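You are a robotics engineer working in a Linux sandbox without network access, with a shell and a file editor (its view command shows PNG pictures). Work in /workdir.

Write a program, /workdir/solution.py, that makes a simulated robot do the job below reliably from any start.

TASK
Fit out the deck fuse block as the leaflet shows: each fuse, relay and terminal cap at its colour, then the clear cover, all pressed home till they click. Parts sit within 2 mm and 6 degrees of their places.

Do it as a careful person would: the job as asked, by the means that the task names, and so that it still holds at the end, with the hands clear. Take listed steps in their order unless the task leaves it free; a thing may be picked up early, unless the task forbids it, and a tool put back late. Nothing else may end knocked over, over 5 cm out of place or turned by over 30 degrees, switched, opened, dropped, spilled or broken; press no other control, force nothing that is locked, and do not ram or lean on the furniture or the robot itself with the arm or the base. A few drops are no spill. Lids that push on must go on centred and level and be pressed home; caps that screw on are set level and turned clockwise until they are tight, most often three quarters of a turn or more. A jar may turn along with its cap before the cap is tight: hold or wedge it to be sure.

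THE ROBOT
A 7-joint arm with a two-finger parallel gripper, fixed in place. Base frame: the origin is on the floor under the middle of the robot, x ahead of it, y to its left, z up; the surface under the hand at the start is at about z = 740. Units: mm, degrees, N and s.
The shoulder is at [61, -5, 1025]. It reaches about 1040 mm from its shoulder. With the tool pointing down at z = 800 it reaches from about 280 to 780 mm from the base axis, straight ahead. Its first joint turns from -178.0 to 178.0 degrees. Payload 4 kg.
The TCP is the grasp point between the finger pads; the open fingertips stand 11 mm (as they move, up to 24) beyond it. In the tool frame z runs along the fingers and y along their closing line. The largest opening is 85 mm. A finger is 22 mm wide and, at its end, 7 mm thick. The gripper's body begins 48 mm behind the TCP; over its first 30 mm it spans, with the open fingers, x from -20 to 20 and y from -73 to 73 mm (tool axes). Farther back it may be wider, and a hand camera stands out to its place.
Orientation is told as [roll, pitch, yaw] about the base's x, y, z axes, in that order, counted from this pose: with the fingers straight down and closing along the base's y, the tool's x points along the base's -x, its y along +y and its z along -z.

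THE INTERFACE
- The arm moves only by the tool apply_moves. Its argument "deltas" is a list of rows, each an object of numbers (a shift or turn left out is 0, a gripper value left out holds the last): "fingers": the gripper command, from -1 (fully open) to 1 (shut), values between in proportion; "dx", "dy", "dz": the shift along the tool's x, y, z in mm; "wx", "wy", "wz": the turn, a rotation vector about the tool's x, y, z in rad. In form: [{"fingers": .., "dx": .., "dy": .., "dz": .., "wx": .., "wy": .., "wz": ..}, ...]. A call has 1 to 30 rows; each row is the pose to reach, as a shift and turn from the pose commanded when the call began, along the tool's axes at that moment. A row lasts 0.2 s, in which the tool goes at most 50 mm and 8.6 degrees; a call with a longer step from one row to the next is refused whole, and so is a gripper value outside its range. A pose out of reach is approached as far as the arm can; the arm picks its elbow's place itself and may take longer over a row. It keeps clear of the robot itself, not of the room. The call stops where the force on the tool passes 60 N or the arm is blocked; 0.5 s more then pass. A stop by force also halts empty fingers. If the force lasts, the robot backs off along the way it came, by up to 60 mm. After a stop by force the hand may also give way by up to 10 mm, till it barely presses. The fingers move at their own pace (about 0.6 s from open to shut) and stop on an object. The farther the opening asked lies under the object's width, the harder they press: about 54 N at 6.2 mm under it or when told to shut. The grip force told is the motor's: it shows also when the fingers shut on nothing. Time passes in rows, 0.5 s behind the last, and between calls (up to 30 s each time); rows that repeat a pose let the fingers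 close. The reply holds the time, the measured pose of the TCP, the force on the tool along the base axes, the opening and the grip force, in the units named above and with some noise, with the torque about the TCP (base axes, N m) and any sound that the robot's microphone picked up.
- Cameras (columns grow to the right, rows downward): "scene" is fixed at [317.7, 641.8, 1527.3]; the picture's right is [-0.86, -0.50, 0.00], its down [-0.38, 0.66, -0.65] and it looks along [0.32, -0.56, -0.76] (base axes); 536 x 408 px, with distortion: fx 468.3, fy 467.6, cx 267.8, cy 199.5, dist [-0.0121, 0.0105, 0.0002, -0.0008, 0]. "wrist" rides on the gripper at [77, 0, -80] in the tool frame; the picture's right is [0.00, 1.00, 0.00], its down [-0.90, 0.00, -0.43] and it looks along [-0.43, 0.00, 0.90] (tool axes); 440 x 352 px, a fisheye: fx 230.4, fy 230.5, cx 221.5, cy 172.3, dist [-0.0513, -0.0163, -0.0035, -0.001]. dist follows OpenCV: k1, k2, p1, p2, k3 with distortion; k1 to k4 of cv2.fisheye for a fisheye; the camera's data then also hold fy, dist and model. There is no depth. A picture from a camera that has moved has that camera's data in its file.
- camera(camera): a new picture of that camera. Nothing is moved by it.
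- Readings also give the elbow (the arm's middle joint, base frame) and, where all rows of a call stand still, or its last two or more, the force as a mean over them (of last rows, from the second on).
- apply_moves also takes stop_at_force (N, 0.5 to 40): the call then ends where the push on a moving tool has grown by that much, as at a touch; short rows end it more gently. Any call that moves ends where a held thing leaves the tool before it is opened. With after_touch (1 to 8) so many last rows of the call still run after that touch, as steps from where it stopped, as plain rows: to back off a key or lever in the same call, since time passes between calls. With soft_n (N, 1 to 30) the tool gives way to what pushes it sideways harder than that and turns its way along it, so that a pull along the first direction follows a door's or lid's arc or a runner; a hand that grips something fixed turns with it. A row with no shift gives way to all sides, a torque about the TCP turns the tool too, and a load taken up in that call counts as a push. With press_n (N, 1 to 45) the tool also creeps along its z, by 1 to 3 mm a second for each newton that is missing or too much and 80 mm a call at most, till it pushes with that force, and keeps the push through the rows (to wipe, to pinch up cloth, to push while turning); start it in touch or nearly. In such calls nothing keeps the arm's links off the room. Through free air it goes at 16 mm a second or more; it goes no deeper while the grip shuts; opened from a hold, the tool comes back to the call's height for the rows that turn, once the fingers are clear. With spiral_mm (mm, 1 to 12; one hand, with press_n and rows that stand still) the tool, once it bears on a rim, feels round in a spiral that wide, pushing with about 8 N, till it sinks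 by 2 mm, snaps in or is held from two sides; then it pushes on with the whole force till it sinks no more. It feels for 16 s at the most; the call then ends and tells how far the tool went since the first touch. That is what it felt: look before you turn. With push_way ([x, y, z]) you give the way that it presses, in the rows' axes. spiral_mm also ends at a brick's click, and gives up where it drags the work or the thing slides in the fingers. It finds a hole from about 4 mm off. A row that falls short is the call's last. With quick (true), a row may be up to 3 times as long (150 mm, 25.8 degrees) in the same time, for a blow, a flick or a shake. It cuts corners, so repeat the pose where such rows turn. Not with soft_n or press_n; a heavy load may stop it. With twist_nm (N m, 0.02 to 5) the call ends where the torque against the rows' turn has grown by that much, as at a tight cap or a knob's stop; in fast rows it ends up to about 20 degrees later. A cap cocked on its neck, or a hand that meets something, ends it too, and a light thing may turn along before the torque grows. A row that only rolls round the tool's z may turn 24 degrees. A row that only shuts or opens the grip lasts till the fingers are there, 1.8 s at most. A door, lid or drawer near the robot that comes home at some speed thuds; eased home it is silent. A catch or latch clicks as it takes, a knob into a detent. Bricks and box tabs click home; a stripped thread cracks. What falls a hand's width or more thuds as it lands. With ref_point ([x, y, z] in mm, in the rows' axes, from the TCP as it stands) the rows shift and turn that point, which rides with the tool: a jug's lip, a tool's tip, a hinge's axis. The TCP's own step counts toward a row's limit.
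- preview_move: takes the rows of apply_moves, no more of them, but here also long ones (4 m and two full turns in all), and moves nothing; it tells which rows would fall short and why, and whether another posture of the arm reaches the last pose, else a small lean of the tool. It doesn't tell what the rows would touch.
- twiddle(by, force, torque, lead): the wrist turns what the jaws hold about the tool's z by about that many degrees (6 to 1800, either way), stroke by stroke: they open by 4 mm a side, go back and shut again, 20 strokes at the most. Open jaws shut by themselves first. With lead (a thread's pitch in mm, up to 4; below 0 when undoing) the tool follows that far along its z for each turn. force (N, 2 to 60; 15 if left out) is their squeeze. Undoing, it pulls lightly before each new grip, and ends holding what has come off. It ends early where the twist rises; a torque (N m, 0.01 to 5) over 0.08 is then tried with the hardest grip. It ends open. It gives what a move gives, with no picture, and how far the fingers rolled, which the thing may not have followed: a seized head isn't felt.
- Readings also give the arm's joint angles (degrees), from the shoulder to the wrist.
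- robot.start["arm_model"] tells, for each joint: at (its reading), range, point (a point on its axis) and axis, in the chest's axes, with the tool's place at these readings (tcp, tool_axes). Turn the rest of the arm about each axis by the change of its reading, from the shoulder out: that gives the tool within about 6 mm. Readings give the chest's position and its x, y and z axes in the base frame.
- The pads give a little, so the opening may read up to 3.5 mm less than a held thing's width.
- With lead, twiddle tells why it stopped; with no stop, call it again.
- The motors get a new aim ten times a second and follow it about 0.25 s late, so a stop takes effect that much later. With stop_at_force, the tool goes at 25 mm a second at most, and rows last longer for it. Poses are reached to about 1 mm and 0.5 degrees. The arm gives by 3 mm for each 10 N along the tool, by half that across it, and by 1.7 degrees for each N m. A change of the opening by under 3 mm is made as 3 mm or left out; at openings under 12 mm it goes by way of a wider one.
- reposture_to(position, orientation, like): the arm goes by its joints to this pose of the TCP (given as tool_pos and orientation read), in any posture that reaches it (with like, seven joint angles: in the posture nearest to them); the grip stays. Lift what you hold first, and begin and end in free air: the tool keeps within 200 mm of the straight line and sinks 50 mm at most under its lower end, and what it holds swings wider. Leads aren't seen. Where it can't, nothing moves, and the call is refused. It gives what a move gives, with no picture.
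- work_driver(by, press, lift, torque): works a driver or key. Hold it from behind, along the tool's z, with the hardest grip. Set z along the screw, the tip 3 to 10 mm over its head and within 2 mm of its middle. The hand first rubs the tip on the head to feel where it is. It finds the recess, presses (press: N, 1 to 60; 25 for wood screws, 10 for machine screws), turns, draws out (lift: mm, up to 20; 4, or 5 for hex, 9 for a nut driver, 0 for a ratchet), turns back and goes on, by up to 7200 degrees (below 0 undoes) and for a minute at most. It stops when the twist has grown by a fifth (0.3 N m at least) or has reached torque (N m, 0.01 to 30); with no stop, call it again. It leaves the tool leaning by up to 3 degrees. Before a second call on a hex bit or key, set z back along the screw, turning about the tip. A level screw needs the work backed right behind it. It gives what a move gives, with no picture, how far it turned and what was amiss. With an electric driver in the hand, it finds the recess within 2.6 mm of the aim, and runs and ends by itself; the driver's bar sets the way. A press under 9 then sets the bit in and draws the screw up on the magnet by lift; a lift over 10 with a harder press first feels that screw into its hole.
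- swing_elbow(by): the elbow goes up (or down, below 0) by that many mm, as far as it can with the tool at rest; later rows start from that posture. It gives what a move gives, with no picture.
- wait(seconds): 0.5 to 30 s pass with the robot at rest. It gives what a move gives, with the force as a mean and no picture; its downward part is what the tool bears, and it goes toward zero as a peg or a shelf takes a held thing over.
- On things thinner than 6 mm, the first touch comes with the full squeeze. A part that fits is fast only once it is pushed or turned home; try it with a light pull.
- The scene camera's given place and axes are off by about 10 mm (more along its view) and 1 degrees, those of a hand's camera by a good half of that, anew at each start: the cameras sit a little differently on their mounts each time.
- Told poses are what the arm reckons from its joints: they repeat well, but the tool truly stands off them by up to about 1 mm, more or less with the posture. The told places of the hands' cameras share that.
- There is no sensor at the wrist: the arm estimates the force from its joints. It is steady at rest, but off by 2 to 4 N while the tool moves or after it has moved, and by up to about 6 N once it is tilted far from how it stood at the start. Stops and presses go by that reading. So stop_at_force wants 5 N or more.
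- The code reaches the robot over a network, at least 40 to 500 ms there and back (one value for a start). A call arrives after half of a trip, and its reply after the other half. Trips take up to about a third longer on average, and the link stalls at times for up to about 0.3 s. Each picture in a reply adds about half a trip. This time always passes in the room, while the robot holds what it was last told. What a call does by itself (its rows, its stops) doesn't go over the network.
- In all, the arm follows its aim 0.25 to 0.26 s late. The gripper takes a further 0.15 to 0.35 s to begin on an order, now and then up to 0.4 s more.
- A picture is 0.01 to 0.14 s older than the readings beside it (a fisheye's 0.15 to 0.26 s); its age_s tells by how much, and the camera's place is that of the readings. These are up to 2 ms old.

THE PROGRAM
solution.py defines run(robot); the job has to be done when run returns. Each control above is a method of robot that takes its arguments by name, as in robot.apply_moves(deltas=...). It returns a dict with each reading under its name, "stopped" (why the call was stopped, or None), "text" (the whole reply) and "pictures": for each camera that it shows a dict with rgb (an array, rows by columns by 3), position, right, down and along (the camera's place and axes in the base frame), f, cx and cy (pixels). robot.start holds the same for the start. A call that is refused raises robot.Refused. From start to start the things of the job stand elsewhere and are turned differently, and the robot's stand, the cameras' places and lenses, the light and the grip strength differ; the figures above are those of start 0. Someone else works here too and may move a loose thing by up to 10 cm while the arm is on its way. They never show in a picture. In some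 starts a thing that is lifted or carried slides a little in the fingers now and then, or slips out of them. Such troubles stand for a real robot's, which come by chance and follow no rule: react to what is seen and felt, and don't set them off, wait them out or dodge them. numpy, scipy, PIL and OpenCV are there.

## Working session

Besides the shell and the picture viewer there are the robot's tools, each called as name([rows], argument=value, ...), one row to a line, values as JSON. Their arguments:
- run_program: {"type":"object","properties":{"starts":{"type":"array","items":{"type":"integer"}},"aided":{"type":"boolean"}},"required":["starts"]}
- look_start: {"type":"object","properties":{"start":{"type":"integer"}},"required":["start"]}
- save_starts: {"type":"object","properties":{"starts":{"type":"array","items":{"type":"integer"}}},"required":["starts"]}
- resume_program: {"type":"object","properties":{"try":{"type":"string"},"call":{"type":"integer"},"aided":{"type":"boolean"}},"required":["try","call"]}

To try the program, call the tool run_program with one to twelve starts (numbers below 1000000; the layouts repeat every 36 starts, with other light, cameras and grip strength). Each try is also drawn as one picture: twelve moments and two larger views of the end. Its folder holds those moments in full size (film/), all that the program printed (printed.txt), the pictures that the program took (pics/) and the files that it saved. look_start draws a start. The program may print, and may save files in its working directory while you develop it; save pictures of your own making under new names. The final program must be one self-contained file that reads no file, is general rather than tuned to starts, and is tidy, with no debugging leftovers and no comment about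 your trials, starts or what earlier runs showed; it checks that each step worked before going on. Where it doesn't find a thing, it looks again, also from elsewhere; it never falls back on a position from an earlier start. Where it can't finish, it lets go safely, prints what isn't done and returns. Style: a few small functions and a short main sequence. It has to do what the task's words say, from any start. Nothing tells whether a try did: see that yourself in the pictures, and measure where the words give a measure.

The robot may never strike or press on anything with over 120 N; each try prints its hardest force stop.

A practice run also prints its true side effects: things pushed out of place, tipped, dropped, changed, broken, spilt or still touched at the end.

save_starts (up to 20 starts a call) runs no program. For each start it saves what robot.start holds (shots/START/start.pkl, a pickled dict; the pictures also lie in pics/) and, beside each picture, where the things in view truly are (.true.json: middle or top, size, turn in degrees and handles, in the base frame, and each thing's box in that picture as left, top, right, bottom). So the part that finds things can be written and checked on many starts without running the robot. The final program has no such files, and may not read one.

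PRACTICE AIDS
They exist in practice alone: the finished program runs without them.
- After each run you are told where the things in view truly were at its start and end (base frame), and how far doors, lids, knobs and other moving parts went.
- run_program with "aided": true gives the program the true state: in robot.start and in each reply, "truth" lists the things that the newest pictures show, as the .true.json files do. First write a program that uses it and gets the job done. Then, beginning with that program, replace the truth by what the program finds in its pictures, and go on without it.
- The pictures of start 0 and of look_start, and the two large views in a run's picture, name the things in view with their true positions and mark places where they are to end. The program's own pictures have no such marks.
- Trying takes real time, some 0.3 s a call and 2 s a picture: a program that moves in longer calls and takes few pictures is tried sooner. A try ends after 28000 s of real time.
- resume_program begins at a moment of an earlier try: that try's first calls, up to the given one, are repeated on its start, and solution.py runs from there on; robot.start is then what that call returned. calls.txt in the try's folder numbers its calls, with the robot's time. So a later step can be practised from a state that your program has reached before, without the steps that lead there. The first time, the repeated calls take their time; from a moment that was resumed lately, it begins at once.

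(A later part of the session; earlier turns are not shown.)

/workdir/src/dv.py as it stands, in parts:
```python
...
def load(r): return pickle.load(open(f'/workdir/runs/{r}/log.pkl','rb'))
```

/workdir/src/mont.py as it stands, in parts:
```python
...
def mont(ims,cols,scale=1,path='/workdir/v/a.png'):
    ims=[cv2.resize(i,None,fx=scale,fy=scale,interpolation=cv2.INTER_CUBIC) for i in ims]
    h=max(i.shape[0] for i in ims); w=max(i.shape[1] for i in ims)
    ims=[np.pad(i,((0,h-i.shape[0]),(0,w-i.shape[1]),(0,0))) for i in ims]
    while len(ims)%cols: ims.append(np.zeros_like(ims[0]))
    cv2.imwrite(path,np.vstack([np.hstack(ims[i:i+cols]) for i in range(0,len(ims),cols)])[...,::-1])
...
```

```bash
cd /workdir; for f in runs/010*/out.txt; do echo $f; cut -c1-330 $f; done
```

```text
runs/010_start0/out.txt
goal [675.  -10.  818.2]
x -4 [-5.1 -0.2] -> [-4.6 -0.3 11.4] [-2.4  0.  10.8]
x -3 [-3.8  0.3] -> [-3.4 -0.2 11.5] [-2.3  0.9  8.5]
x -2 [-3.2 -0.1] -> [-1.4 -0.3  9.4] [0.2 1.2 6.9]
x -1.5 [-2.2  0. ] -> [-1.2 -0.1  9.6] [-0.8  1.   6.7]
x -1 [-1.7 -0.6] -> [-1.  -0.2  9.4] [-1.5 -1.1  8. ]
x 0 [-1.2 -0.1] -> [-0.2 -0.2  9.2] [-2.7  0.2  7.5]
x 1 [ 0.7 -0.8] -> [ 1.3 -0.3  9.4] [-0.2  0.3  8.8]
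x 1.5 [0.9 0.1] -> [ 1.7 -0.2  9.4] [-1.7  0.3  8.5]
x 2 [0.8 0. ] -> [ 1.6 -0.3  9.8] [-2.4 -1.2  9.7]
x 3 [ 2.4 -0.8] -> [ 2.   0.1 10.3] [-4.3 -0.1  9.2]
x 4 [3.2 0.4] -> [ 4.2  0.2 11.6] [-2.8  0.   8.3]
y -4 [-0.4 -3.9] -> [ 0.  -4.3 11.6] [-3.1  0.4  9.1]
y -3 [-0.8 -3.2] -> [ 0.1 -3.3 11.5] [-1.9  0.   8. ]
y -2 [-0.6 -1.9] -> [ 0.1 -0.3  9.2] [0.6 1.4 6.1]
y -1.5 [-0.8 -2.5] -> [ 0.  -0.3  9.2] [-1.1  3.5  4.9]
y -1 [-0.6 -1.8] -> [-0.1 -0.4  9.2] [-1.4  1.8  8.2]
y 0 [-0.5 -0.8] -> [ 0.  -0.2  9.3] [-2.6 -0.6  6. ]
y 1 [-0.9  0.7] -> [-0.2 -0.1  9.3] [-0.9 -1.   8.8]
y 1.5 [-0.4  1. ] -> [ 0.1 -0.3  9.4] [-1.9 -1.8  6.7]
y 2 [-0.6  1.4] -> [-0.2  0.1  9.5] [ 0.3 -2.3  7.2]
y 3 [0.  2.7] -> [ 0.4  2.5 11.5] [ 0.7 -0.7  9.2]
y 4 [-0.8  3.5] -> [ 0.1  3.3 11.2] [-3.  -0.1 10.6]
spiral [2.5, 2] [-1.7  0.   9.5] [1.9, 0.6, 2.8] 8 ]
joints allow a turn about the tool's z of: [210.0, -200.0]
the tool went since the first touch: [-3.5, -0.9, -0.6]
 stopped in row 2: it sank and bears again, or is held from two sides; the commanded pose is now the measured one
spiral [-2, -2.5] [ 0.8 -1.2  8.5] [-0.7, 7.8, 8.5] 17 ]
joints allow a turn about the tool's z of: [210.0, -200.0]
the tool went since the first touch: [2.5, 1.5, -2.8]
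 None
None [ 0.8 -0.5  4.2]
runs/010_start1/out.txt
goal [ 599. -155.  818.]
x -4 [-3.4 -0.4] -> [-4.   0.   6.5] [ 0.7 -1.1 -0.1]
x -3 [-2.8  0.5] -> [-3.   0.   6.2] [1.4 0.3 0.6]
x -2 [-1.9 -0.5] -> [-1.8  0.4  8.3] [-1.8 -0.6  3.5]
x -1.5 [-1.9  0.3] -> [-1.7  0.3  8.6] [-0.9  0.1  4.9]
x -1 [-1.6 -0.3] -> [-1.2  0.2  9.4] [-2.1  0.3  5.5]
x 0 [ 0.2 -0.5] -> [-0.8  0.2 10.7] [-2.6  0.6  7.7]
x 1 [ 0.4 -0.3] -> [ 0.7 -0.1 13.2] [-4.6  1.2 11.9]
x 1.5 [ 1.5 -0.3] -> [ 1.8 -0.5 14.4] [-5.4  1.2 13.7]
x 2 [2.1 0.4] -> [ 2.2  0.3 14.8] [-5.7  1.3 14.9]
x 3 [ 3.1 -0.3] -> [ 2.9 -0.4 15.3] [-5.5  1.5 15.1]
x 4 [3.5 0. ] -> [ 3.3  0.  15.7] [-4.6  1.4 13.4]
y -4 [ 0.1 -4.1] -> [ 0.1 -4.  16. ] [-5.8  1.6 15.8]
y -3 [ 0.  -3.4] -> [-0.1 -3.4 15.9] [-5.5  2.  14.4]
y -2 [-0.1 -2.3] -> [-0.2 -2.4 16. ] [-5.6  2.  14.7]
y -1.5 [-0.4 -1. ] -> [-0.4 -0.2 10.7] [-2.8  2.3  7.9]
y -1 [-0.2 -1.4] -> [-0.4 -0.2 10.6] [-3.2  2.2  7.9]
y 0 [-0.4  0.2] -> [-0.5  0.1 10.3] [-3.3  1.2  7.7]
y 1 [0.  0.9] -> [-0.7  0.2 10.6] [-4.  -0.2  9.8]
y 1.5 [0. 1.] -> [-0.4  0.3 10.5] [-2.3 -0.9  8.2]
y 2 [0.2 1.6] -> [-0.7  0.4 10.5] [-3.2 -1.3  7.7]
y 3 [0.3 2.2] -> [ 0.7  0.9 13.2] [-1.5 -1.7 10.5]
y 4 [-0.2  4.5] -> [-0.3  4.2 16. ] [-5.9  1.4 16.3]
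spiral [2.5, 2] [-2.4  0.5  6.1] [-0.1, 0.4, 2.7] 6 0]
joints allow a turn about the tool's z of: [230.0, -200.0]
the tool went since the first touch: [-4.9, -2.0, -9.8]
 stopped in row 2: it sank and bears again, or is held from two sides; the commanded pose is now the measured one
spiral [-2, -2.5] [-3.6  0.1  6.1] [-0.6, 0.9, 3.0] 4 8]
joints allow a turn about the tool's z of: [230.0, -200.0]
the tool went since the first touch: [-2.1, 2.4, -9.8]
 stopped in row 2: it sank and bears again, or is held from two sides; the commanded pose is now the measured one
None [-2.9  0.1  6. ]
goal [ 657.  -261.   809.8]
x -4 [-3.3  0.4] -> [-2.6  0.2 20.2] [-2.3  1.2  9.6]
x -3 [-2.5  0.8] -> [-0.6  0.3 17.9] [ 1.2 -0.5  6.6]
x -2 [-1.6 -0.2] -> [-0.3  0.2 14.2] [ 3.7 -0.7  1.2]
x -1.5 [-1.7  0. ] -> [ 0.1  0.4 13. ] [ 3.1 -0.1  0.4]
x -1 [-0.1  0.3] -> [ 0.1  0.4 13.3] [ 0.6 -0.1  0.3]
x 0 [0.  0.3] -> [-0.1  0.4 12.8] [-0.5  1.  -0.5]
x 1 [ 0.9 -0.1] -> [ 0.7  0.5 11.6] [ 1.5  0.3 -0.9]
x 1.5 [1.4 0. ] -> [ 1.5 -0.2 18.4] [-2.5  0.7  7.9]
x 2 [2.2 0.2] -> [ 2.2 -0.1 19.1] [-2.7  0.9  8.1]
x 3 [3.1 0.3] -> [ 4.2 -0.2 20. ] [-2.5  0.5 10.5]
x 4 [4.6 0. ] -> [ 4.7 -0.2 20.2] [-3.2  2.3 10.7]
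y -4 [ 0.7 -3.7] -> [ 1.1 -3.9 20. ] [-2.2  0.2  9.5]
y -3 [ 0.7 -2.2] -> [ 0.8 -1.7 18.8] [-2.2  3.2  8.4]
y -2 [ 0.2 -2.2] -> [ 0.8 -0.8 18.2] [-2.1  0.5  7.6]
y -1.5 [ 0.2 -0.6] -> [ 0.7 -0.6 17.9] [-2.3  2.2  6.8]
y -1 [ 0.5 -0.6] -> [ 0.9 -0.3 17.7] [-2.4  0.5  7.2]
y 0 [ 0.3 -0.4] -> [ 0.5  0.7 13.1] [-0.5 -2.3  0.5]
y 1 [0.3 0.7] -> [ 0.5  0.6 12.6] [-1.2 -2.7 -0.1]
y 1.5 [0.1 2. ] -> [ 0.2  0.5 12.9] [ 1.5 -2.3  0.6]
y 2 [-0.2  1.9] -> [ 0.4  0.8 12.8] [ 0.1 -0.8  0.4]
y 3 [0.1 2.9] -> [ 0.5  1.4 18.4] [-0.8 -1.1  8.7]
y 4 [0.4 4.2] -> [ 0.9  4.3 19.8] [-3.5  1.7  9.9]
spiral [2.5, 2] [0.7 0.9 3.3] [-0.9, 0.4, 1.0] 5 .9]
joints allow a turn about the tool's z of: [220.0, -170.0]
the tool went since the first touch: [-2.4, -1.3, -16.6]
 stopped in row 2: it sank and bears again, or is held from two sides; the commanded pose is now the measured one
spiral [-2, -2.5] [0.3 0.4 3.4] [-1.9, 0.3, 1.1] 6 .9]
joints allow a turn about the tool's z of: [220.0, -170.0]
the tool went since the first touch: [2.8, 2.7, -16.7]
 stopped in row 2: it sank and bears again, or is held from two sides; the commanded pose is now the measured one
snap [0.6 0.1 1.9]
```

```bash
cd /workdir; ls; ls src runs
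```

```text
he0.npy
he_006_start0.npy
he_006_start3.npy
pics
runs
shots
solution.py
src
start0
v
runs:
002_start1
004_start0
005_start0
006_start0
006_start3
007_start2
008_start0
009_start1
009_start10
009_start2
009_start9
010_start0
010_start1

src:
base.py
dv.py
geo.py
mont.py
t1.py
t2.py
t3.py
t4.py
t5.py
t6.py
```

```bash
cd /workdir/src; cat base.py geo.py dv.py mont.py
```

```text
import numpy as np, cv2, pickle, time
from scipy.spatial.transform import Rotation as Rot
DOWN = np.diag([-1.0, 1.0, -1.0])
def rot(axis, deg):
    a = np.asarray({'x':(1,0,0),'y':(0,1,0),'z':(0,0,1)}.get(axis, axis) if isinstance(axis,str) else axis, float)
    return Rot.from_rotvec(a/np.linalg.norm(a)*np.radians(deg)).as_matrix()
SH=np.array([60.,0,1024.7]); L1,L2,L3=420.8,314.4,309.5
def fk(q):
    R=rot('z',q[0])@rot('y',q[1]); p=SH+R[:,2]*L1
    R=R@rot('z',-q[2])@rot('y',q[3]); p=p+R[:,2]*L2
    R=R@rot('z',-q[4])@rot('y',q[5])@rot('z',180-q[6])
    return p+R[:,2]*L3,R
def ik(p,R):
    w=np.asarray(p)-R[:,2]*L3-SH; d=np.linalg.norm(w)
    q1=np.degrees(np.arctan2(w[1],w[0]))
    q4=np.degrees(np.arccos(np.clip((d*d-L1*L1-L2*L2)/(2*L1*L2),-1,1)))
    q2=np.degrees(np.arccos(w[2]/d)-np.arctan2(L2*np.sin(np.radians(q4)),L1+L2*np.cos(np.radians(q4))))
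    M=(rot('z',q1)@rot('y',q2+q4)).T@R
    a,b,c=Rot.from_matrix(M).as_euler('ZYZ',degrees=True)
    return np.array([q1,q2,0,q4,-a,b,(360-c)%360-180])
class Arm:
    def __init__(s, robot):
        s.robot = robot; s.fingers=-1; s.log=[]; s.take(robot.start); s.cp, s.cR = s.p.copy(), s.R.copy()
    def take(s, r):
        s.r = r
        s.p = np.array(r['tool_pos'], float); s.q=np.array(r['joint angles'])
        s.R = Rot.from_euler('xyz', r['orientation'], degrees=True).as_matrix() @ DOWN
        return r
    def follow(s, poses, **kw):
        for k in range(0,len(poses),30):
            ch=poses[k:k+30]
            rows=[dict(fingers=float(s.fingers), **dict(zip(('dx','dy','dz','wx','wy','wz'), map(float, np.r_[s.cR.T@(p-s.cp), Rot.from_matrix(s.cR.T@R).as_rotvec()])))) for p,R in ch]
            t=time.time(); r=s.take(s.robot.apply_moves(deltas=rows, **kw)); s.dt=time.time()-t
            if r['stopped'] or 'out of reach' in r['text']:
                s.cp, s.cR = s.p.copy(), s.R.copy(); print('STOP',r['stopped'],[l for l in r['text'].split('\n') if 'reach' in l]); return r
            s.cp,s.cR=ch[-1]
        return r
    def go(s, p, R=None, fingers=None, step=40, turn=8, hold=0, **kw):
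        R = s.cR if R is None else R; p=np.asarray(p,float)
        if fingers is not None: s.fingers = fingers
        w=Rot.from_matrix(s.cR.T @ R).as_rotvec()
        n = max(1, int(np.ceil(max(np.linalg.norm(p-s.cp)/step, np.degrees(np.linalg.norm(w))/turn))))
        return s.follow([(s.cp+(p-s.cp)*t, s.cR@Rot.from_rotvec(w*t).as_matrix()) for t in np.minimum(np.arange(1,n+1+hold)/n,1)],**kw)
    def travel(s,p,R,hold=1):
        p=np.asarray(p,float); qa,qb=ik(s.cp,s.cR),ik(p,R)
        n=1
        while True:
            P=[fk(qa+(qb-qa)*t) for t in np.linspace(0,1,n+1)]
            P=[(np.r_[x[:2],max(x[2],s.cp[2]+(p[2]-s.cp[2])*t)],M) for (x,M),t in zip(P,np.linspace(0,1,n+1))]
            P[0]=(s.cp,s.cR);P[-1]=(p,R)
            if all(np.linalg.norm(b[0]-a[0])<45 and Rot.from_matrix(a[1].T@b[1]).magnitude()<np.radians(8.4) for a,b in zip(P,P[1:])): break
            n+=1
        return s.follow(P[1:]+P[-1:]*hold)
    def repost(s,p,R):
        t=time.time()
        r=s.take(s.robot.reposture_to(position=list(map(float,p)),orientation=list(map(float,Rot.from_matrix(R@DOWN).as_euler('xyz',degrees=True))),like=list(map(float,ik(p,R)))))
        s.dt=time.time()-t; s.cp,s.cR=np.array(p,float),R; return r
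    def look(s, cam='wrist'):
        r = s.robot.camera(camera=cam)
        s.log.append(dict(pic=r['pictures'][cam], cam=cam, p=s.p.copy(), R=s.R.copy(), truth=r.get('truth'), width=s.r['grip_width'], joints=s.r['joint angles']))
        return r
    def save(s): pickle.dump(s.log, open('log.pkl','wb'))
def view(target,yaw,dist,tilt=25):
    R=rot('z',yaw)@rot('y',tilt-25.6+15)@DOWN
    ax=R@np.array([-0.43,0,0.903]); ax=R@rot('y',-8)@np.array([-0.43,0,0.903])
    return np.asarray(target)-ax*dist-R@np.array([77,0,-80.]),R
import itertools

import cv2
import numpy as np
from scipy.spatial.transform import Rotation

# ---------------------------------------------------------------- poses and boxes

X, Y, Z = np.eye(3)
SIGNS = np.array(list(itertools.product((-1, 1), repeat=3)), float)


def unit(v):
    return v / (np.linalg.norm(v, axis=-1, keepdims=True) + 1e-12)


def shift(*xyz):
    pose = np.eye(4)
    pose[:3, 3] = np.hstack(xyz)
    return pose


def turn(axis, degrees):
    pose = np.eye(4)
    pose[:3, :3] = Rotation.from_rotvec(np.radians(degrees) * np.asarray(axis, float)).as_matrix()
    return pose


def inv(pose):
    return np.linalg.inv(pose)


def apply(pose, points):
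    return points @ np.swapaxes(pose[..., :3, :3], -1, -2) + pose[..., None, :3, 3]


def nudged(pose, step):
    """The pose shifted by step[:3] and turned about its own origin by the rotation vector step[3:]."""
    pose = pose.copy()
    pose[..., :3, :3] = Rotation.from_rotvec(step[..., 3:]).as_matrix() @ pose[..., :3, :3]
    pose[..., :3, 3] += step[..., :3]
    return pose


def box(x, y, z0, wide_x, wide_y, z1):
    return [x, y, (z0 + z1) / 2, wide_x / 2, wide_y / 2, (z1 - z0) / 2]


class Solid:
    """A union of boxes, each with a pose and half sizes."""

    def __init__(self, poses, halves):
        self.poses, self.halves = np.reshape(poses, (-1, 4, 4)), np.reshape(halves, (-1, 3))

    @staticmethod
    def of(*boxes):
        return Solid([shift(b[:3]) for b in boxes], [b[3:] for b in boxes])

    def __add__(self, other):
        return Solid(np.concatenate([self.poses, other.poses]), np.concatenate([self.halves, other.halves]))

    def __getitem__(self, which):
        return Solid(self.poses[which], self.halves[which])

    def at(self, pose):
        return Solid(pose @ self.poses, self.halves)

    def grown(self, by):
        return Solid(self.poses, np.maximum(self.halves + by, 0))

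    def corners(self):
        return apply(self.poses, SIGNS * self.halves[:, None]).reshape(-1, 3)

    def hides(self, eye, points):
        """Which of the points lie in or behind a box, seen from the eye."""
        back = inv(self.poses)
        start = apply(back, eye[None])
        way = apply(back, points) - start + 1e-9
        a, b = (-self.halves[:, None] - start) / way, (self.halves[:, None] - start) / way
        enter, leave = np.minimum(a, b).max(2), np.maximum(a, b).min(2)
        return ((enter < leave) & (enter < 1) & (leave > 0)).any(0)


def box_edges(solid, spacing, count=None):
    """Points along the boxes' edges; each with the edge's direction and the normals of its two faces."""
    rows = []
    for pose, half in zip(solid.poses, solid.halves):
        for k, a, b in itertools.product(range(3), (-1, 1), (-1, 1)):
            i, j = (k + 1) % 3, (k + 2) % 3
            n = count or int(round(2 * half[k] / spacing))
            axes = pose[:3, :3].T
            for t in (np.arange(n) + 0.5) / max(n, 1) * 1.8 - 0.9:
                point = pose[:3, 3] + t * half[k] * axes[k] + a * half[i] * axes[i] + b * half[j] * axes[j]
                rows.append([point, axes[k], a * axes[i], b * axes[j]])
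    return np.array(rows)


def ring_edges(x, y, z, radius, face, count=24):
    rays = [turn(Z, a)[:3, 0] for a in np.arange(count) * 360 / count]
    return np.array([[np.array([x, y, z]) + radius * r, np.cross(Z, r), r, face * Z] for r in rays])


def moved_edges(edges, pose):
    """Edges (n, 4, 3) at one pose or at many."""
    out = np.einsum('...ij,nkj->...nki', pose[..., :3, :3], edges)
    out[..., 0, :] += pose[..., None, :3, 3]
    return out
import numpy as np, cv2, pickle
from scipy.spatial.transform import Rotation as Rot
from mont import mont
np.set_printoptions(precision=2,suppress=True,linewidth=160)
def cam_pose(pic,he=None):
    C=np.array([pic['right'],pic['down'],pic['along']]).T; u,_,vt=np.linalg.svd(C); C=u@vt; c=np.array(pic['position'],float)
    if he is not None: c=c+C@he[:3]; C=C@Rot.from_rotvec(he[3:6]).as_matrix()
    return c,C
def proj(pic,P,he=None):
    c,C=cam_pose(pic,he); X=(np.asarray(P,float)-c)@C; r=np.hypot(X[...,0],X[...,1])+1e-9; k=pic['dist']
    if pic['model']=='fisheye':
        t=np.arctan2(r,X[...,2]); t2=t*t; s=t*(1+t2*(k[0]+t2*(k[1]+t2*(k[2]+t2*k[3]))))/r
    else:
        r2=(r/X[...,2])**2; s=(1+k[0]*r2+k[1]*r2*r2)/X[...,2]
    return np.stack([pic['f']*s*X[...,0]+pic['cx'],pic['fy']*s*X[...,1]+pic['cy']],-1)
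def ortho(pic,x0,x1,y0,y1,z,s,he=None):
    # rows: x from x1 down to x0 ; columns: y from y1 down to y0
    X,Y=np.meshgrid(np.arange(x1,x0,-1/s),np.arange(y1,y0,-1/s),indexing='ij')
    uv=proj(pic,np.stack([X,Y,X*0+z],-1),he).astype(np.float32)
    return cv2.remap(pic['rgb'],uv[...,0],uv[...,1],cv2.INTER_CUBIC)
def load(r): return pickle.load(open(f'/workdir/runs/{r}/log.pkl','rb'))
import sys,pickle,cv2,numpy as np
def mont(ims,cols,scale=1,path='/workdir/v/a.png'):
    ims=[cv2.resize(i,None,fx=scale,fy=scale,interpolation=cv2.INTER_CUBIC) for i in ims]
    h=max(i.shape[0] for i in ims); w=max(i.shape[1] for i in ims)
    ims=[np.pad(i,((0,h-i.shape[0]),(0,w-i.shape[1]),(0,0))) for i in ims]
    while len(ims)%cols: ims.append(np.zeros_like(ims[0]))
    cv2.imwrite(path,np.vstack([np.hstack(ims[i:i+cols]) for i in range(0,len(ims),cols)])[...,::-1])
if __name__=='__main__':
    L=pickle.load(open(sys.argv[1]+'/log.pkl','rb'))
    idx=eval(sys.argv[2]); mont([L[i]['pic']['rgb'] for i in idx],int(sys.argv[3]),float(sys.argv[4]))
```

```bash
cd /workdir/src; cat t1.py t4.py; cat ../solution.py
```

```text
from dv import *
from geo import *
def tip_z(w): return 11+np.sqrt(57.5**2-(w/2-5.7)**2)-44
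def hand(w):
    t=tip_z(w); B=[]
    for s in (-1,1):
        B+=[box(0,s*(w/2+3.75),t-38,22,7.5,t), box(0,s*(w/2+17),t-58,28,32,t-33), box(0,s*(w/4+30),-85,40,w/2+30+0,t-42)]
    B+=[box(0,0,-150,76,90,-64)]
    return Solid.of(*B)
def tool(l):
    T=np.eye(4); T[:3,:3]=l['R']; T[:3,3]=l['p']; return T
def measure(l,he,E,occ,reach,sil_only=False):
    pic=l['pic']; c,C=cam_pose(pic,he); P=E[:,0]; e=unit(c-P)
    f1=(E[:,2]*e).sum(1); f2=(E[:,3]*e).sum(1)
    vis=(np.maximum(f1,f2)>0.12)
    if sil_only: vis&=np.minimum(f1,f2)<-0.02
    else: vis&=(np.minimum(f1,f2)<-0.02)|(np.minimum(f1,f2)>0.25)
    out=unit(E[:,2]+E[:,3])
    vis&=~occ.hides(c,P+out*0.3+e*0.3)&~hand(l['width']).grown(3).at(tool(l)).hides(c,P)
    uv=proj(pic,P,he); J=np.stack([(proj(pic,P+d*0.1,he)-uv)*10 for d in np.eye(3)],-1)
    t=unit(np.einsum('nij,nj->ni',J,E[:,1])); n=np.c_[-t[:,1],t[:,0]]; a=np.einsum('ni,nij->nj',n,J)
    sg=np.sign((a*out).sum(1))[:,None]; n=n*sg; a=a*sg
    vis&=(np.hypot(uv[:,0]-pic['cx'],uv[:,1]-pic['cy'])<205)&(uv[:,1]>4)&(uv[:,1]<347)
    s=np.arange(-reach-1,reach+1.01,0.25); q=(uv[:,None]+n[:,None]*s[None,:,None]).astype(np.float32)
    im=cv2.remap(pic['rgb'].astype(np.float32),q[...,0],q[...,1],cv2.INTER_CUBIC)
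    g=np.linalg.norm(im[:,4:]-im[:,:-4],axis=2); s=s[2:-2]
    pk=(g[:,1:-1]>=g[:,2:])&(g[:,1:-1]>=g[:,:-2])
    k=np.argmax(g[:,1:-1]*pk*np.exp(-0.5*(s[1:-1]/reach*1.3)**2),1)+1; i=np.arange(len(k))
    g0,g1,g2=g[i,k-1],g[i,k],g[i,k+1]; d=s[k]+0.25*np.clip(0.5*(g0-g2)/(g0-2*g1+g2-1e-6),-.5,.5)
    w=vis*pk[i,k-1]*np.clip((g1-6)/25,0,1)
    return a,d,w,uv
def overlay(l,he,E,occ,scale=3,crop=None):
    a,d,w,uv=measure(l,he,E,occ,2); im=cv2.resize(l['pic']['rgb'],None,fx=scale,fy=scale,interpolation=cv2.INTER_CUBIC)
    c,_=cam_pose(l['pic'],he); e=unit(c-E[:,0]); vis=(np.maximum((E[:,2]*e).sum(1),(E[:,3]*e).sum(1))>0)&~occ.hides(c,E[:,0]+unit(E[:,2]+E[:,3])*0.3+e*.3)
    for p in uv[vis]: cv2.circle(im,tuple(((p+0.5)*scale-0.5).round().astype(int)),1,(255,0,255),-1)
    if crop:
        m=((uv[vis].mean(0)+.5)*scale).astype(int); im=np.pad(im,((crop,crop),(crop,crop),(0,0)))[m[1]:m[1]+2*crop,m[0]:m[0]+2*crop]
    return im
def solve(build,th,views,he,free_he=False,sched=(4,3,2,1.5,1.5,1.2),sil=False,fixed=()):
    keys=[k for k in th if k not in fixed]
    for reach in sched:
        E,occ=build(th); D=np.stack([(build({**th,k:th[k]+0.01})[0][:,0]-E[:,0])/0.01 for k in keys],-1)
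        A=[];b=[];W=[]
        for l in views:
            a,d,w,uv=measure(l,he,E,occ,reach,sil); c,C=cam_pose(l['pic'],he)
            row=np.einsum('ni,nik->nk',a,D)
            if free_he: row=np.c_[row,-a@C,-np.cross(E[:,0]-c,a)@C/100]
            A.append(row);b.append(d);W.append(w)
        A=np.vstack(A);b=np.hstack(b);W=np.hstack(W);x=np.zeros(A.shape[1])
        for _ in range(5):
            w=W/(1+((b-A@x)/(reach/4))**2); H=(A.T*w)@A+np.eye(len(x))*0.3; x=np.linalg.solve(H,(A.T*w)@b)
        for k,v in zip(keys,x): th[k]+=v
        if free_he: he=he+np.r_[x[-6:-3],x[-3:]/100]
    sd=np.sqrt(np.diag(np.linalg.inv(H)))*0.4
    print(' '.join(f'{k}={th[k]:.2f}'+(f'(±{s:.1f})' if s>0.15 else '') for k,s in zip(keys,sd)),'| med res',np.median(np.abs(b[W>0.5])).round(2),'he',he[:3],np.degrees(he[3:]))
    return th,he
from t1 import *
def block(T):
    B=[box(0,0,-24,168,280,-18),box(0,0,-18,149.2,259.5,0)]
    S=[box(s*26,25*i,0,33.8,11.1,13.5) for s in (-1,1) for i in range(5)]+[box(s*46,-55,0,33.9,29.4,13.3) for s in (-1,0,1)]
    e=box_edges(Solid.of(*[box(s*58,25*i,-0.01,14,21.8,0) for s in (-1,1) for i in range(5)]),0,4)
    E=[box_edges(Solid.of(B[1]),8),box_edges(Solid.of(*S),0,5),e[(e[:,2,2]+e[:,3,2])>0.5]]+[ring_edges(s*32,-106,0,17,1) for s in (-1,1)]
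    return moved_edges(np.vstack(E),T),Solid.of(*B,*S).at(T)
b=lambda t: block(nudged(shift(t['x'],t['y'],t['z']),np.r_[0,0,0,np.radians([t['a'],t['b'],t['c']])]))
if __name__=='__main__':
  for run,o in (('006_start0',(675,45)),('006_start3',(625,-255))):
    L=load(run); th=dict(x=o[0],y=o[1],z=773,a=0,b=0,c=0)
    th,he=solve(b,th,L[1:14],np.zeros(6),True,sched=(12,10,8,6,4,3,2,1.5,1.2),fixed='ab'); np.save(f'../he_{run}.npy',he)
    for l in L[1:14]:
        import io,contextlib
        with contextlib.redirect_stdout(io.StringIO()): t,_=solve(b,dict(th),[l],he,sched=(3,2,1.5,1.2))
        print(l['p'].round(),np.array([t[k]-th[k] for k in 'xyzabc']))
import numpy as np, cv2, pickle, time
from scipy.spatial.transform import Rotation as Rot
DOWN = np.diag([-1.0, 1.0, -1.0])
def rot(axis, deg):
    a = np.asarray({'x':(1,0,0),'y':(0,1,0),'z':(0,0,1)}.get(axis, axis) if isinstance(axis,str) else axis, float)
    return Rot.from_rotvec(a/np.linalg.norm(a)*np.radians(deg)).as_matrix()
SH=np.array([60.,0,1024.7]); L1,L2,L3=420.8,314.4,309.5
def fk(q):
    R=rot('z',q[0])@rot('y',q[1]); p=SH+R[:,2]*L1
    R=R@rot('z',-q[2])@rot('y',q[3]); p=p+R[:,2]*L2
    R=R@rot('z',-q[4])@rot('y',q[5])@rot('z',180-q[6])
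    return p+R[:,2]*L3,R
def ik(p,R):
    w=np.asarray(p)-R[:,2]*L3-SH; d=np.linalg.norm(w)
    q1=np.degrees(np.arctan2(w[1],w[0]))
    q4=np.degrees(np.arccos(np.clip((d*d-L1*L1-L2*L2)/(2*L1*L2),-1,1)))
    q2=np.degrees(np.arccos(w[2]/d)-np.arctan2(L2*np.sin(np.radians(q4)),L1+L2*np.cos(np.radians(q4))))
    M=(rot('z',q1)@rot('y',q2+q4)).T@R
    a,b,c=Rot.from_matrix(M).as_euler('ZYZ',degrees=True)
    return np.array([q1,q2,0,q4,-a,b,(360-c)%360-180])
class Arm:
    def __init__(s, robot):
        s.robot = robot; s.fingers=-1; s.log=[]; s.take(robot.start); s.cp, s.cR = s.p.copy(), s.R.copy()
    def take(s, r):
        s.r = r
        s.p = np.array(r['tool_pos'], float); s.q=np.array(r['joint angles'])
        s.R = Rot.from_euler('xyz', r['orientation'], degrees=True).as_matrix() @ DOWN
        return r
    def follow(s, poses, **kw):
        for k in range(0,len(poses),30):
            ch=poses[k:k+30]
            rows=[dict(fingers=float(s.fingers), **dict(zip(('dx','dy','dz','wx','wy','wz'), map(float, np.r_[s.cR.T@(p-s.cp), Rot.from_matrix(s.cR.T@R).as_rotvec()])))) for p,R in ch]
            t=time.time(); r=s.take(s.robot.apply_moves(deltas=rows, **kw)); s.dt=time.time()-t
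            if r['stopped'] or 'out of reach' in r['text']:
                s.cp, s.cR = s.p.copy(), s.R.copy(); print('STOP',r['stopped'],[l for l in r['text'].split('\n') if 'reach' in l]); return r
            s.cp,s.cR=ch[-1]
        return r
    def go(s, p, R=None, fingers=None, step=40, turn=8, hold=0, **kw):
        R = s.cR if R is None else R; p=np.asarray(p,float)
        if fingers is not None: s.fingers = fingers
        w=Rot.from_matrix(s.cR.T @ R).as_rotvec()
        n = max(1, int(np.ceil(max(np.linalg.norm(p-s.cp)/step, np.degrees(np.linalg.norm(w))/turn))))
        return s.follow([(s.cp+(p-s.cp)*t, s.cR@Rot.from_rotvec(w*t).as_matrix()) for t in np.minimum(np.arange(1,n+1+hold)/n,1)],**kw)
    def travel(s,p,R,hold=1):
        p=np.asarray(p,float); qa,qb=ik(s.cp,s.cR),ik(p,R)
        n=1
        while True:
            P=[fk(qa+(qb-qa)*t) for t in np.linspace(0,1,n+1)]
            P=[(np.r_[x[:2],max(x[2],s.cp[2]+(p[2]-s.cp[2])*t)],M) for (x,M),t in zip(P,np.linspace(0,1,n+1))]
            P[0]=(s.cp,s.cR);P[-1]=(p,R)
            if all(np.linalg.norm(b[0]-a[0])<45 and Rot.from_matrix(a[1].T@b[1]).magnitude()<np.radians(8.4) for a,b in zip(P,P[1:])): break
            n+=1
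        return s.follow(P[1:]+P[-1:]*hold)
    def repost(s,p,R):
        t=time.time()
        r=s.take(s.robot.reposture_to(position=list(map(float,p)),orientation=list(map(float,Rot.from_matrix(R@DOWN).as_euler('xyz',degrees=True))),like=list(map(float,ik(p,R)))))
        s.dt=time.time()-t; s.cp,s.cR=np.array(p,float),R; return r
    def look(s, cam='wrist'):
        r = s.robot.camera(camera=cam)
        s.log.append(dict(pic=r['pictures'][cam], cam=cam, p=s.p.copy(), R=s.R.copy(), truth=r.get('truth'), width=s.r['grip_width'], joints=s.r['joint angles']))
        return r
    def save(s): pickle.dump(s.log, open('log.pkl','wb'))
def view(target,yaw,dist,tilt=25):
    R=rot('z',yaw)@rot('y',tilt-25.6+15)@DOWN
    ax=R@np.array([-0.43,0,0.903]); ax=R@rot('y',-8)@np.array([-0.43,0,0.903])
    return np.asarray(target)-ax*dist-R@np.array([77,0,-80.]),R
def F(w): return 1-2*w/85.
def tipz(w): return 11+np.sqrt(57.5**2-(w/2-5.7)**2)-44
def run(robot):
    np.set_printoptions(precision=1,suppress=True)
    a = Arm(robot); out=open('out.txt','w')
    T=robot.start['truth']; g=[t for t in T if t['name'].startswith('grey')][0]['centre']; o=np.array([g[0]-720,g[1]-303,0])
    cap=[t for t in T if t['name'].startswith('red term')][0]['centre']
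    a.repost([500,0,1000],rot('z',180)@DOWN)
    def pick(p,w,R):
        p=np.array(p,float)+[0,0,tipz(w)]
        a.fingers=F(w+8); a.travel(p+[0,0,70],R); a.go(p,step=20); a.go(p,fingers=1,hold=1); a.go(p+[0,0,70],step=20)
    def put(p,w,R,top=11.5):
        p=np.array(p,float)+[0,0,tipz(w)]
        a.travel(p+[0,0,60],R); a.go(p+[0,0,top+5],step=20,hold=1); a.look(); print('goal',p,file=out)
        for ax in (0,1):
          for d in (-4,-3,-2,-1.5,-1,0,1,1.5,2,3,4):
            q=p+np.eye(3)[ax]*d
            a.go(q+[0,0,top+3],hold=1); s=a.p-p; f0=np.array(a.r['ft_force']); r=a.go(q+[0,0,top-6.5],step=2.5,hold=2); print('xy'[ax],d,s[:2],'->',a.p-p,np.array(r['ft_force'])-f0,file=out,flush=True); a.go(q+[0,0,top+3],step=5)
        for d in ([2.5,2],[-2,-2.5]):
            q=p+np.r_[d,0]; a.go(q+[0,0,top+2],hold=1); t=a.r['time_s']; r=a.go(a.cp,hold=1,press_n=9,spiral_mm=5); print('spiral',d,a.p-p,r['ft_force'],round(r['time_s']-t),r['text'].split('chest')[0].split('elbow')[1][22:],r['stopped'],file=out,flush=True)
            a.go(a.cp+[0,0,22],step=5,hold=1); a.cp,a.cR=a.p,a.R; a.go(p+[0,0,top+5],R,hold=1)
        a.go(p+[0,0,top+2],hold=1); r=a.go(a.cp,hold=8,press_n=40); print(r.get('heard'),a.p-p,file=out)
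        a.go(a.cp,fingers=F(w+8),hold=1); a.go(a.cp+[0,0,80],step=20,hold=1); a.cp,a.cR=a.p,a.R
    R=rot('z',180)@DOWN
    if o[0]==0:
        pick(o+[720,303,762.5+8],28,R); put(o+[675,-10,786.3+8],28,R)
    else:
        pick(o+[630,308,762.4+7],9,R); put(o+[649,45,786.5+7],9,R,12.5)
        pick([cap[0],cap[1],749+8],22,R); put(o+[707,-61,777.5+8],22,R,20)
    a.save()
```

View /workdir/start0/pics/000_scene.png

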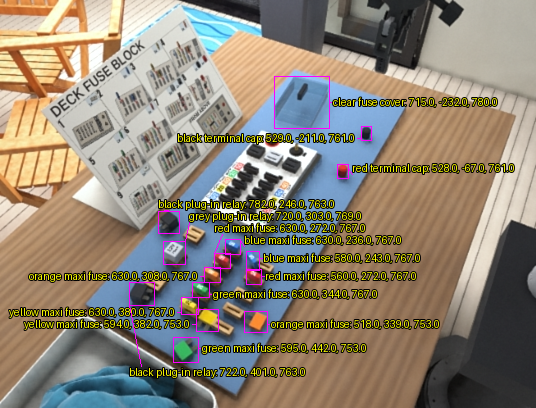

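```bash
cd /workdir/src; python -c "
from dv import *
L=load('006_start0')
print(len(L))
for i,l in enumerate(L): print(i,l['cam'],l['p'].round(),Rot.from_matrix(l['R']@np.diag([-1,1,-1])).as_euler('xyz',degrees=True).round())
mont([L[i]['pic']['rgb'] for i in (0,1,5,14,16,18,20,22,25,27,29,31)],4,1)
import json
t=json.load(open('../shots/0/pics/'+sorted(__import__('os').listdir('../shots/0/pics'))[2]))
print(str(t)[:1500])
"; ls ../shots/0/pics
```

```text
38
0 wrist [500.  -0. 999.] [  0.  -0. 180.]
1 wrist [640.  30. 900.] [  0.   0. 180.]
2 wrist [640.  80. 830.] [  0.   0. 180.]
3 wrist [640. -30. 830.] [ -0.   0. 180.]
4 wrist [680.  30. 830.] [ 0. -0. 90.]
5 wrist [680. -70. 830.] [ 0.  0. 90.]
6 wrist [680.  20. 851.] [-0. 15. 90.]
7 wrist [690.  -0. 840.] [ 0.  0. 30.]
8 wrist [680.  50. 830.] [  0.   0. -90.]
9 wrist [680. -30. 830.] [  0.   0. -90.]
10 wrist [680.  21. 851.] [  0.  15. -90.]
11 wrist [690.   1. 840.] [  0.   0. -30.]
12 wrist [660.  30. 850.] [   0.  -20. -180.]
13 wrist [629.  31. 850.] [   0.   20. -180.]
14 wrist [569. 301. 900.] [ -0.   0. 180.]
15 wrist [540. 260. 820.] [ -0.   0. 180.]
16 wrist [560. 380. 820.] [ -0.   0. 180.]
17 wrist [600. 260. 820.] [-0. -0. 90.]
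18 wrist [599. 400. 820.] [ 0. -0. 90.]
19 wrist [600. 240. 820.] [  0.   0. -90.]
20 wrist [600. 361. 820.] [  0.   0. -90.]
21 wrist [700. 380. 830.] [ -0.  20. 180.]
22 wrist [680. 340. 825.] [ -0.   0. -90.]
23 wrist [740. 250. 830.] [  0.  20. 180.]
24 wrist [710. 260. 824.] [ 0.  0. 90.]
25 wrist [ 670. -230.  900.] [  0.  -0. 180.]
26 wrist [ 680. -230.  850.] [  0.  -0. 180.]
27 wrist [ 715. -230.  850.] [-0. -0. 90.]
28 wrist [ 715. -230.  850.] [  0.   0. -90.]
29 wrist [510. -67. 811.] [   0.    0. -180.]
30 wrist [510. -67. 810.] [   0.  -25. -180.]
31 wrist [ 510. -212.  810.] [  0.   0. 180.]
32 wrist [499.  50. 900.] [  0.   0. 180.]
33 scene [499.  50. 900.] [  0.   0. 180.]
34 wrist [500.  49. 900.] [  0. -45.  90.]
35 scene [500.  49. 900.] [  0. -45.  90.]
36 wrist [500.  50. 900.] [ 0. 45. 90.]
37 scene [500.  50. 900.] [ 0. 45. 90.]
{'time_s': 0.0, 'things': [{'name': 'blue maxi fuse', 'centre': [580.0, 243.0, 767.0], 'size': [9.0, 29.0, 34.0], 'yaw': -117.0, 'tilt': 7, 'foot_top_z': [748.0, 786.0], 'box': [246, 251, 259, 270]}, {'name': 'blue maxi fuse', 'centre': [630.0, 236.0, 767.0], 'size': [9.0, 29.0, 34.0], 'yaw': -90.0, 'tilt': 0, 'foot_top_z': [750.0, 784.0], 'box': [225, 239, 240, 254]}, {'name': 'yellow maxi fuse', 'centre': [594.0, 382.0, 753.0], 'size': [9.0, 29.0, 34.0], 'yaw': 76.0, 'tilt': 90, 'foot_top_z': [749.0, 758.0], 'box': [196, 309, 218, 331]}, {'name': 'yellow maxi fuse', 'centre': [630.0, 380.0, 767.0], 'size': [9.0, 29.0, 34.0], 'yaw': -90.0, 'tilt': 0, 'foot_top_z': [750.0, 784.0], 'box': [181, 297, 198, 314]}, {'name': 'orange maxi fuse', 'centre': [518.0, 339.0, 753.0], 'size': [9.0, 29.0, 34.0], 'yaw': 3.0, 'tilt': 90, 'foot_top_z': [749.0, 758.0], 'box': [244, 311, 267, 332]}, {'name': 'orange maxi fuse', 'centre': [630.0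, 308.0, 767.0], 'size': [9.0, 29.0, 34.0], 'yaw': -90.0, 'tilt': 0, 'foot_top_z': [750.0, 784.0], 'box': [204, 267, 220, 282]}, {'name': 'green maxi fuse', 'centre': [595.0, 442.0, 753.0], 'size': [9.0, 29.0, 34.0], 'yaw': -95.0, 'tilt': 90, 'foot_top_z': [749.0, 758.0], 'box': [173, 337, 198, 362]}, {'name': 'green maxi fuse', 'centre': [630.0, 344.0, 767.0], 'size': [9.0, 29.0, 34.0], 'yaw': -90.0, 'tilt': 0, 'foot_top_z': [750.0, 784.0], 'box': [192, 282, 209, 297]}, {'name': 'red maxi fuse', 'centre': [560.0, 272.0, 767.0], 'size': [9.0, 29.0, 34.0], 
000_scene.json
000_scene.png
000_scene.true.json
000_wrist.json
000_wrist.png
000_wrist.true.json
```

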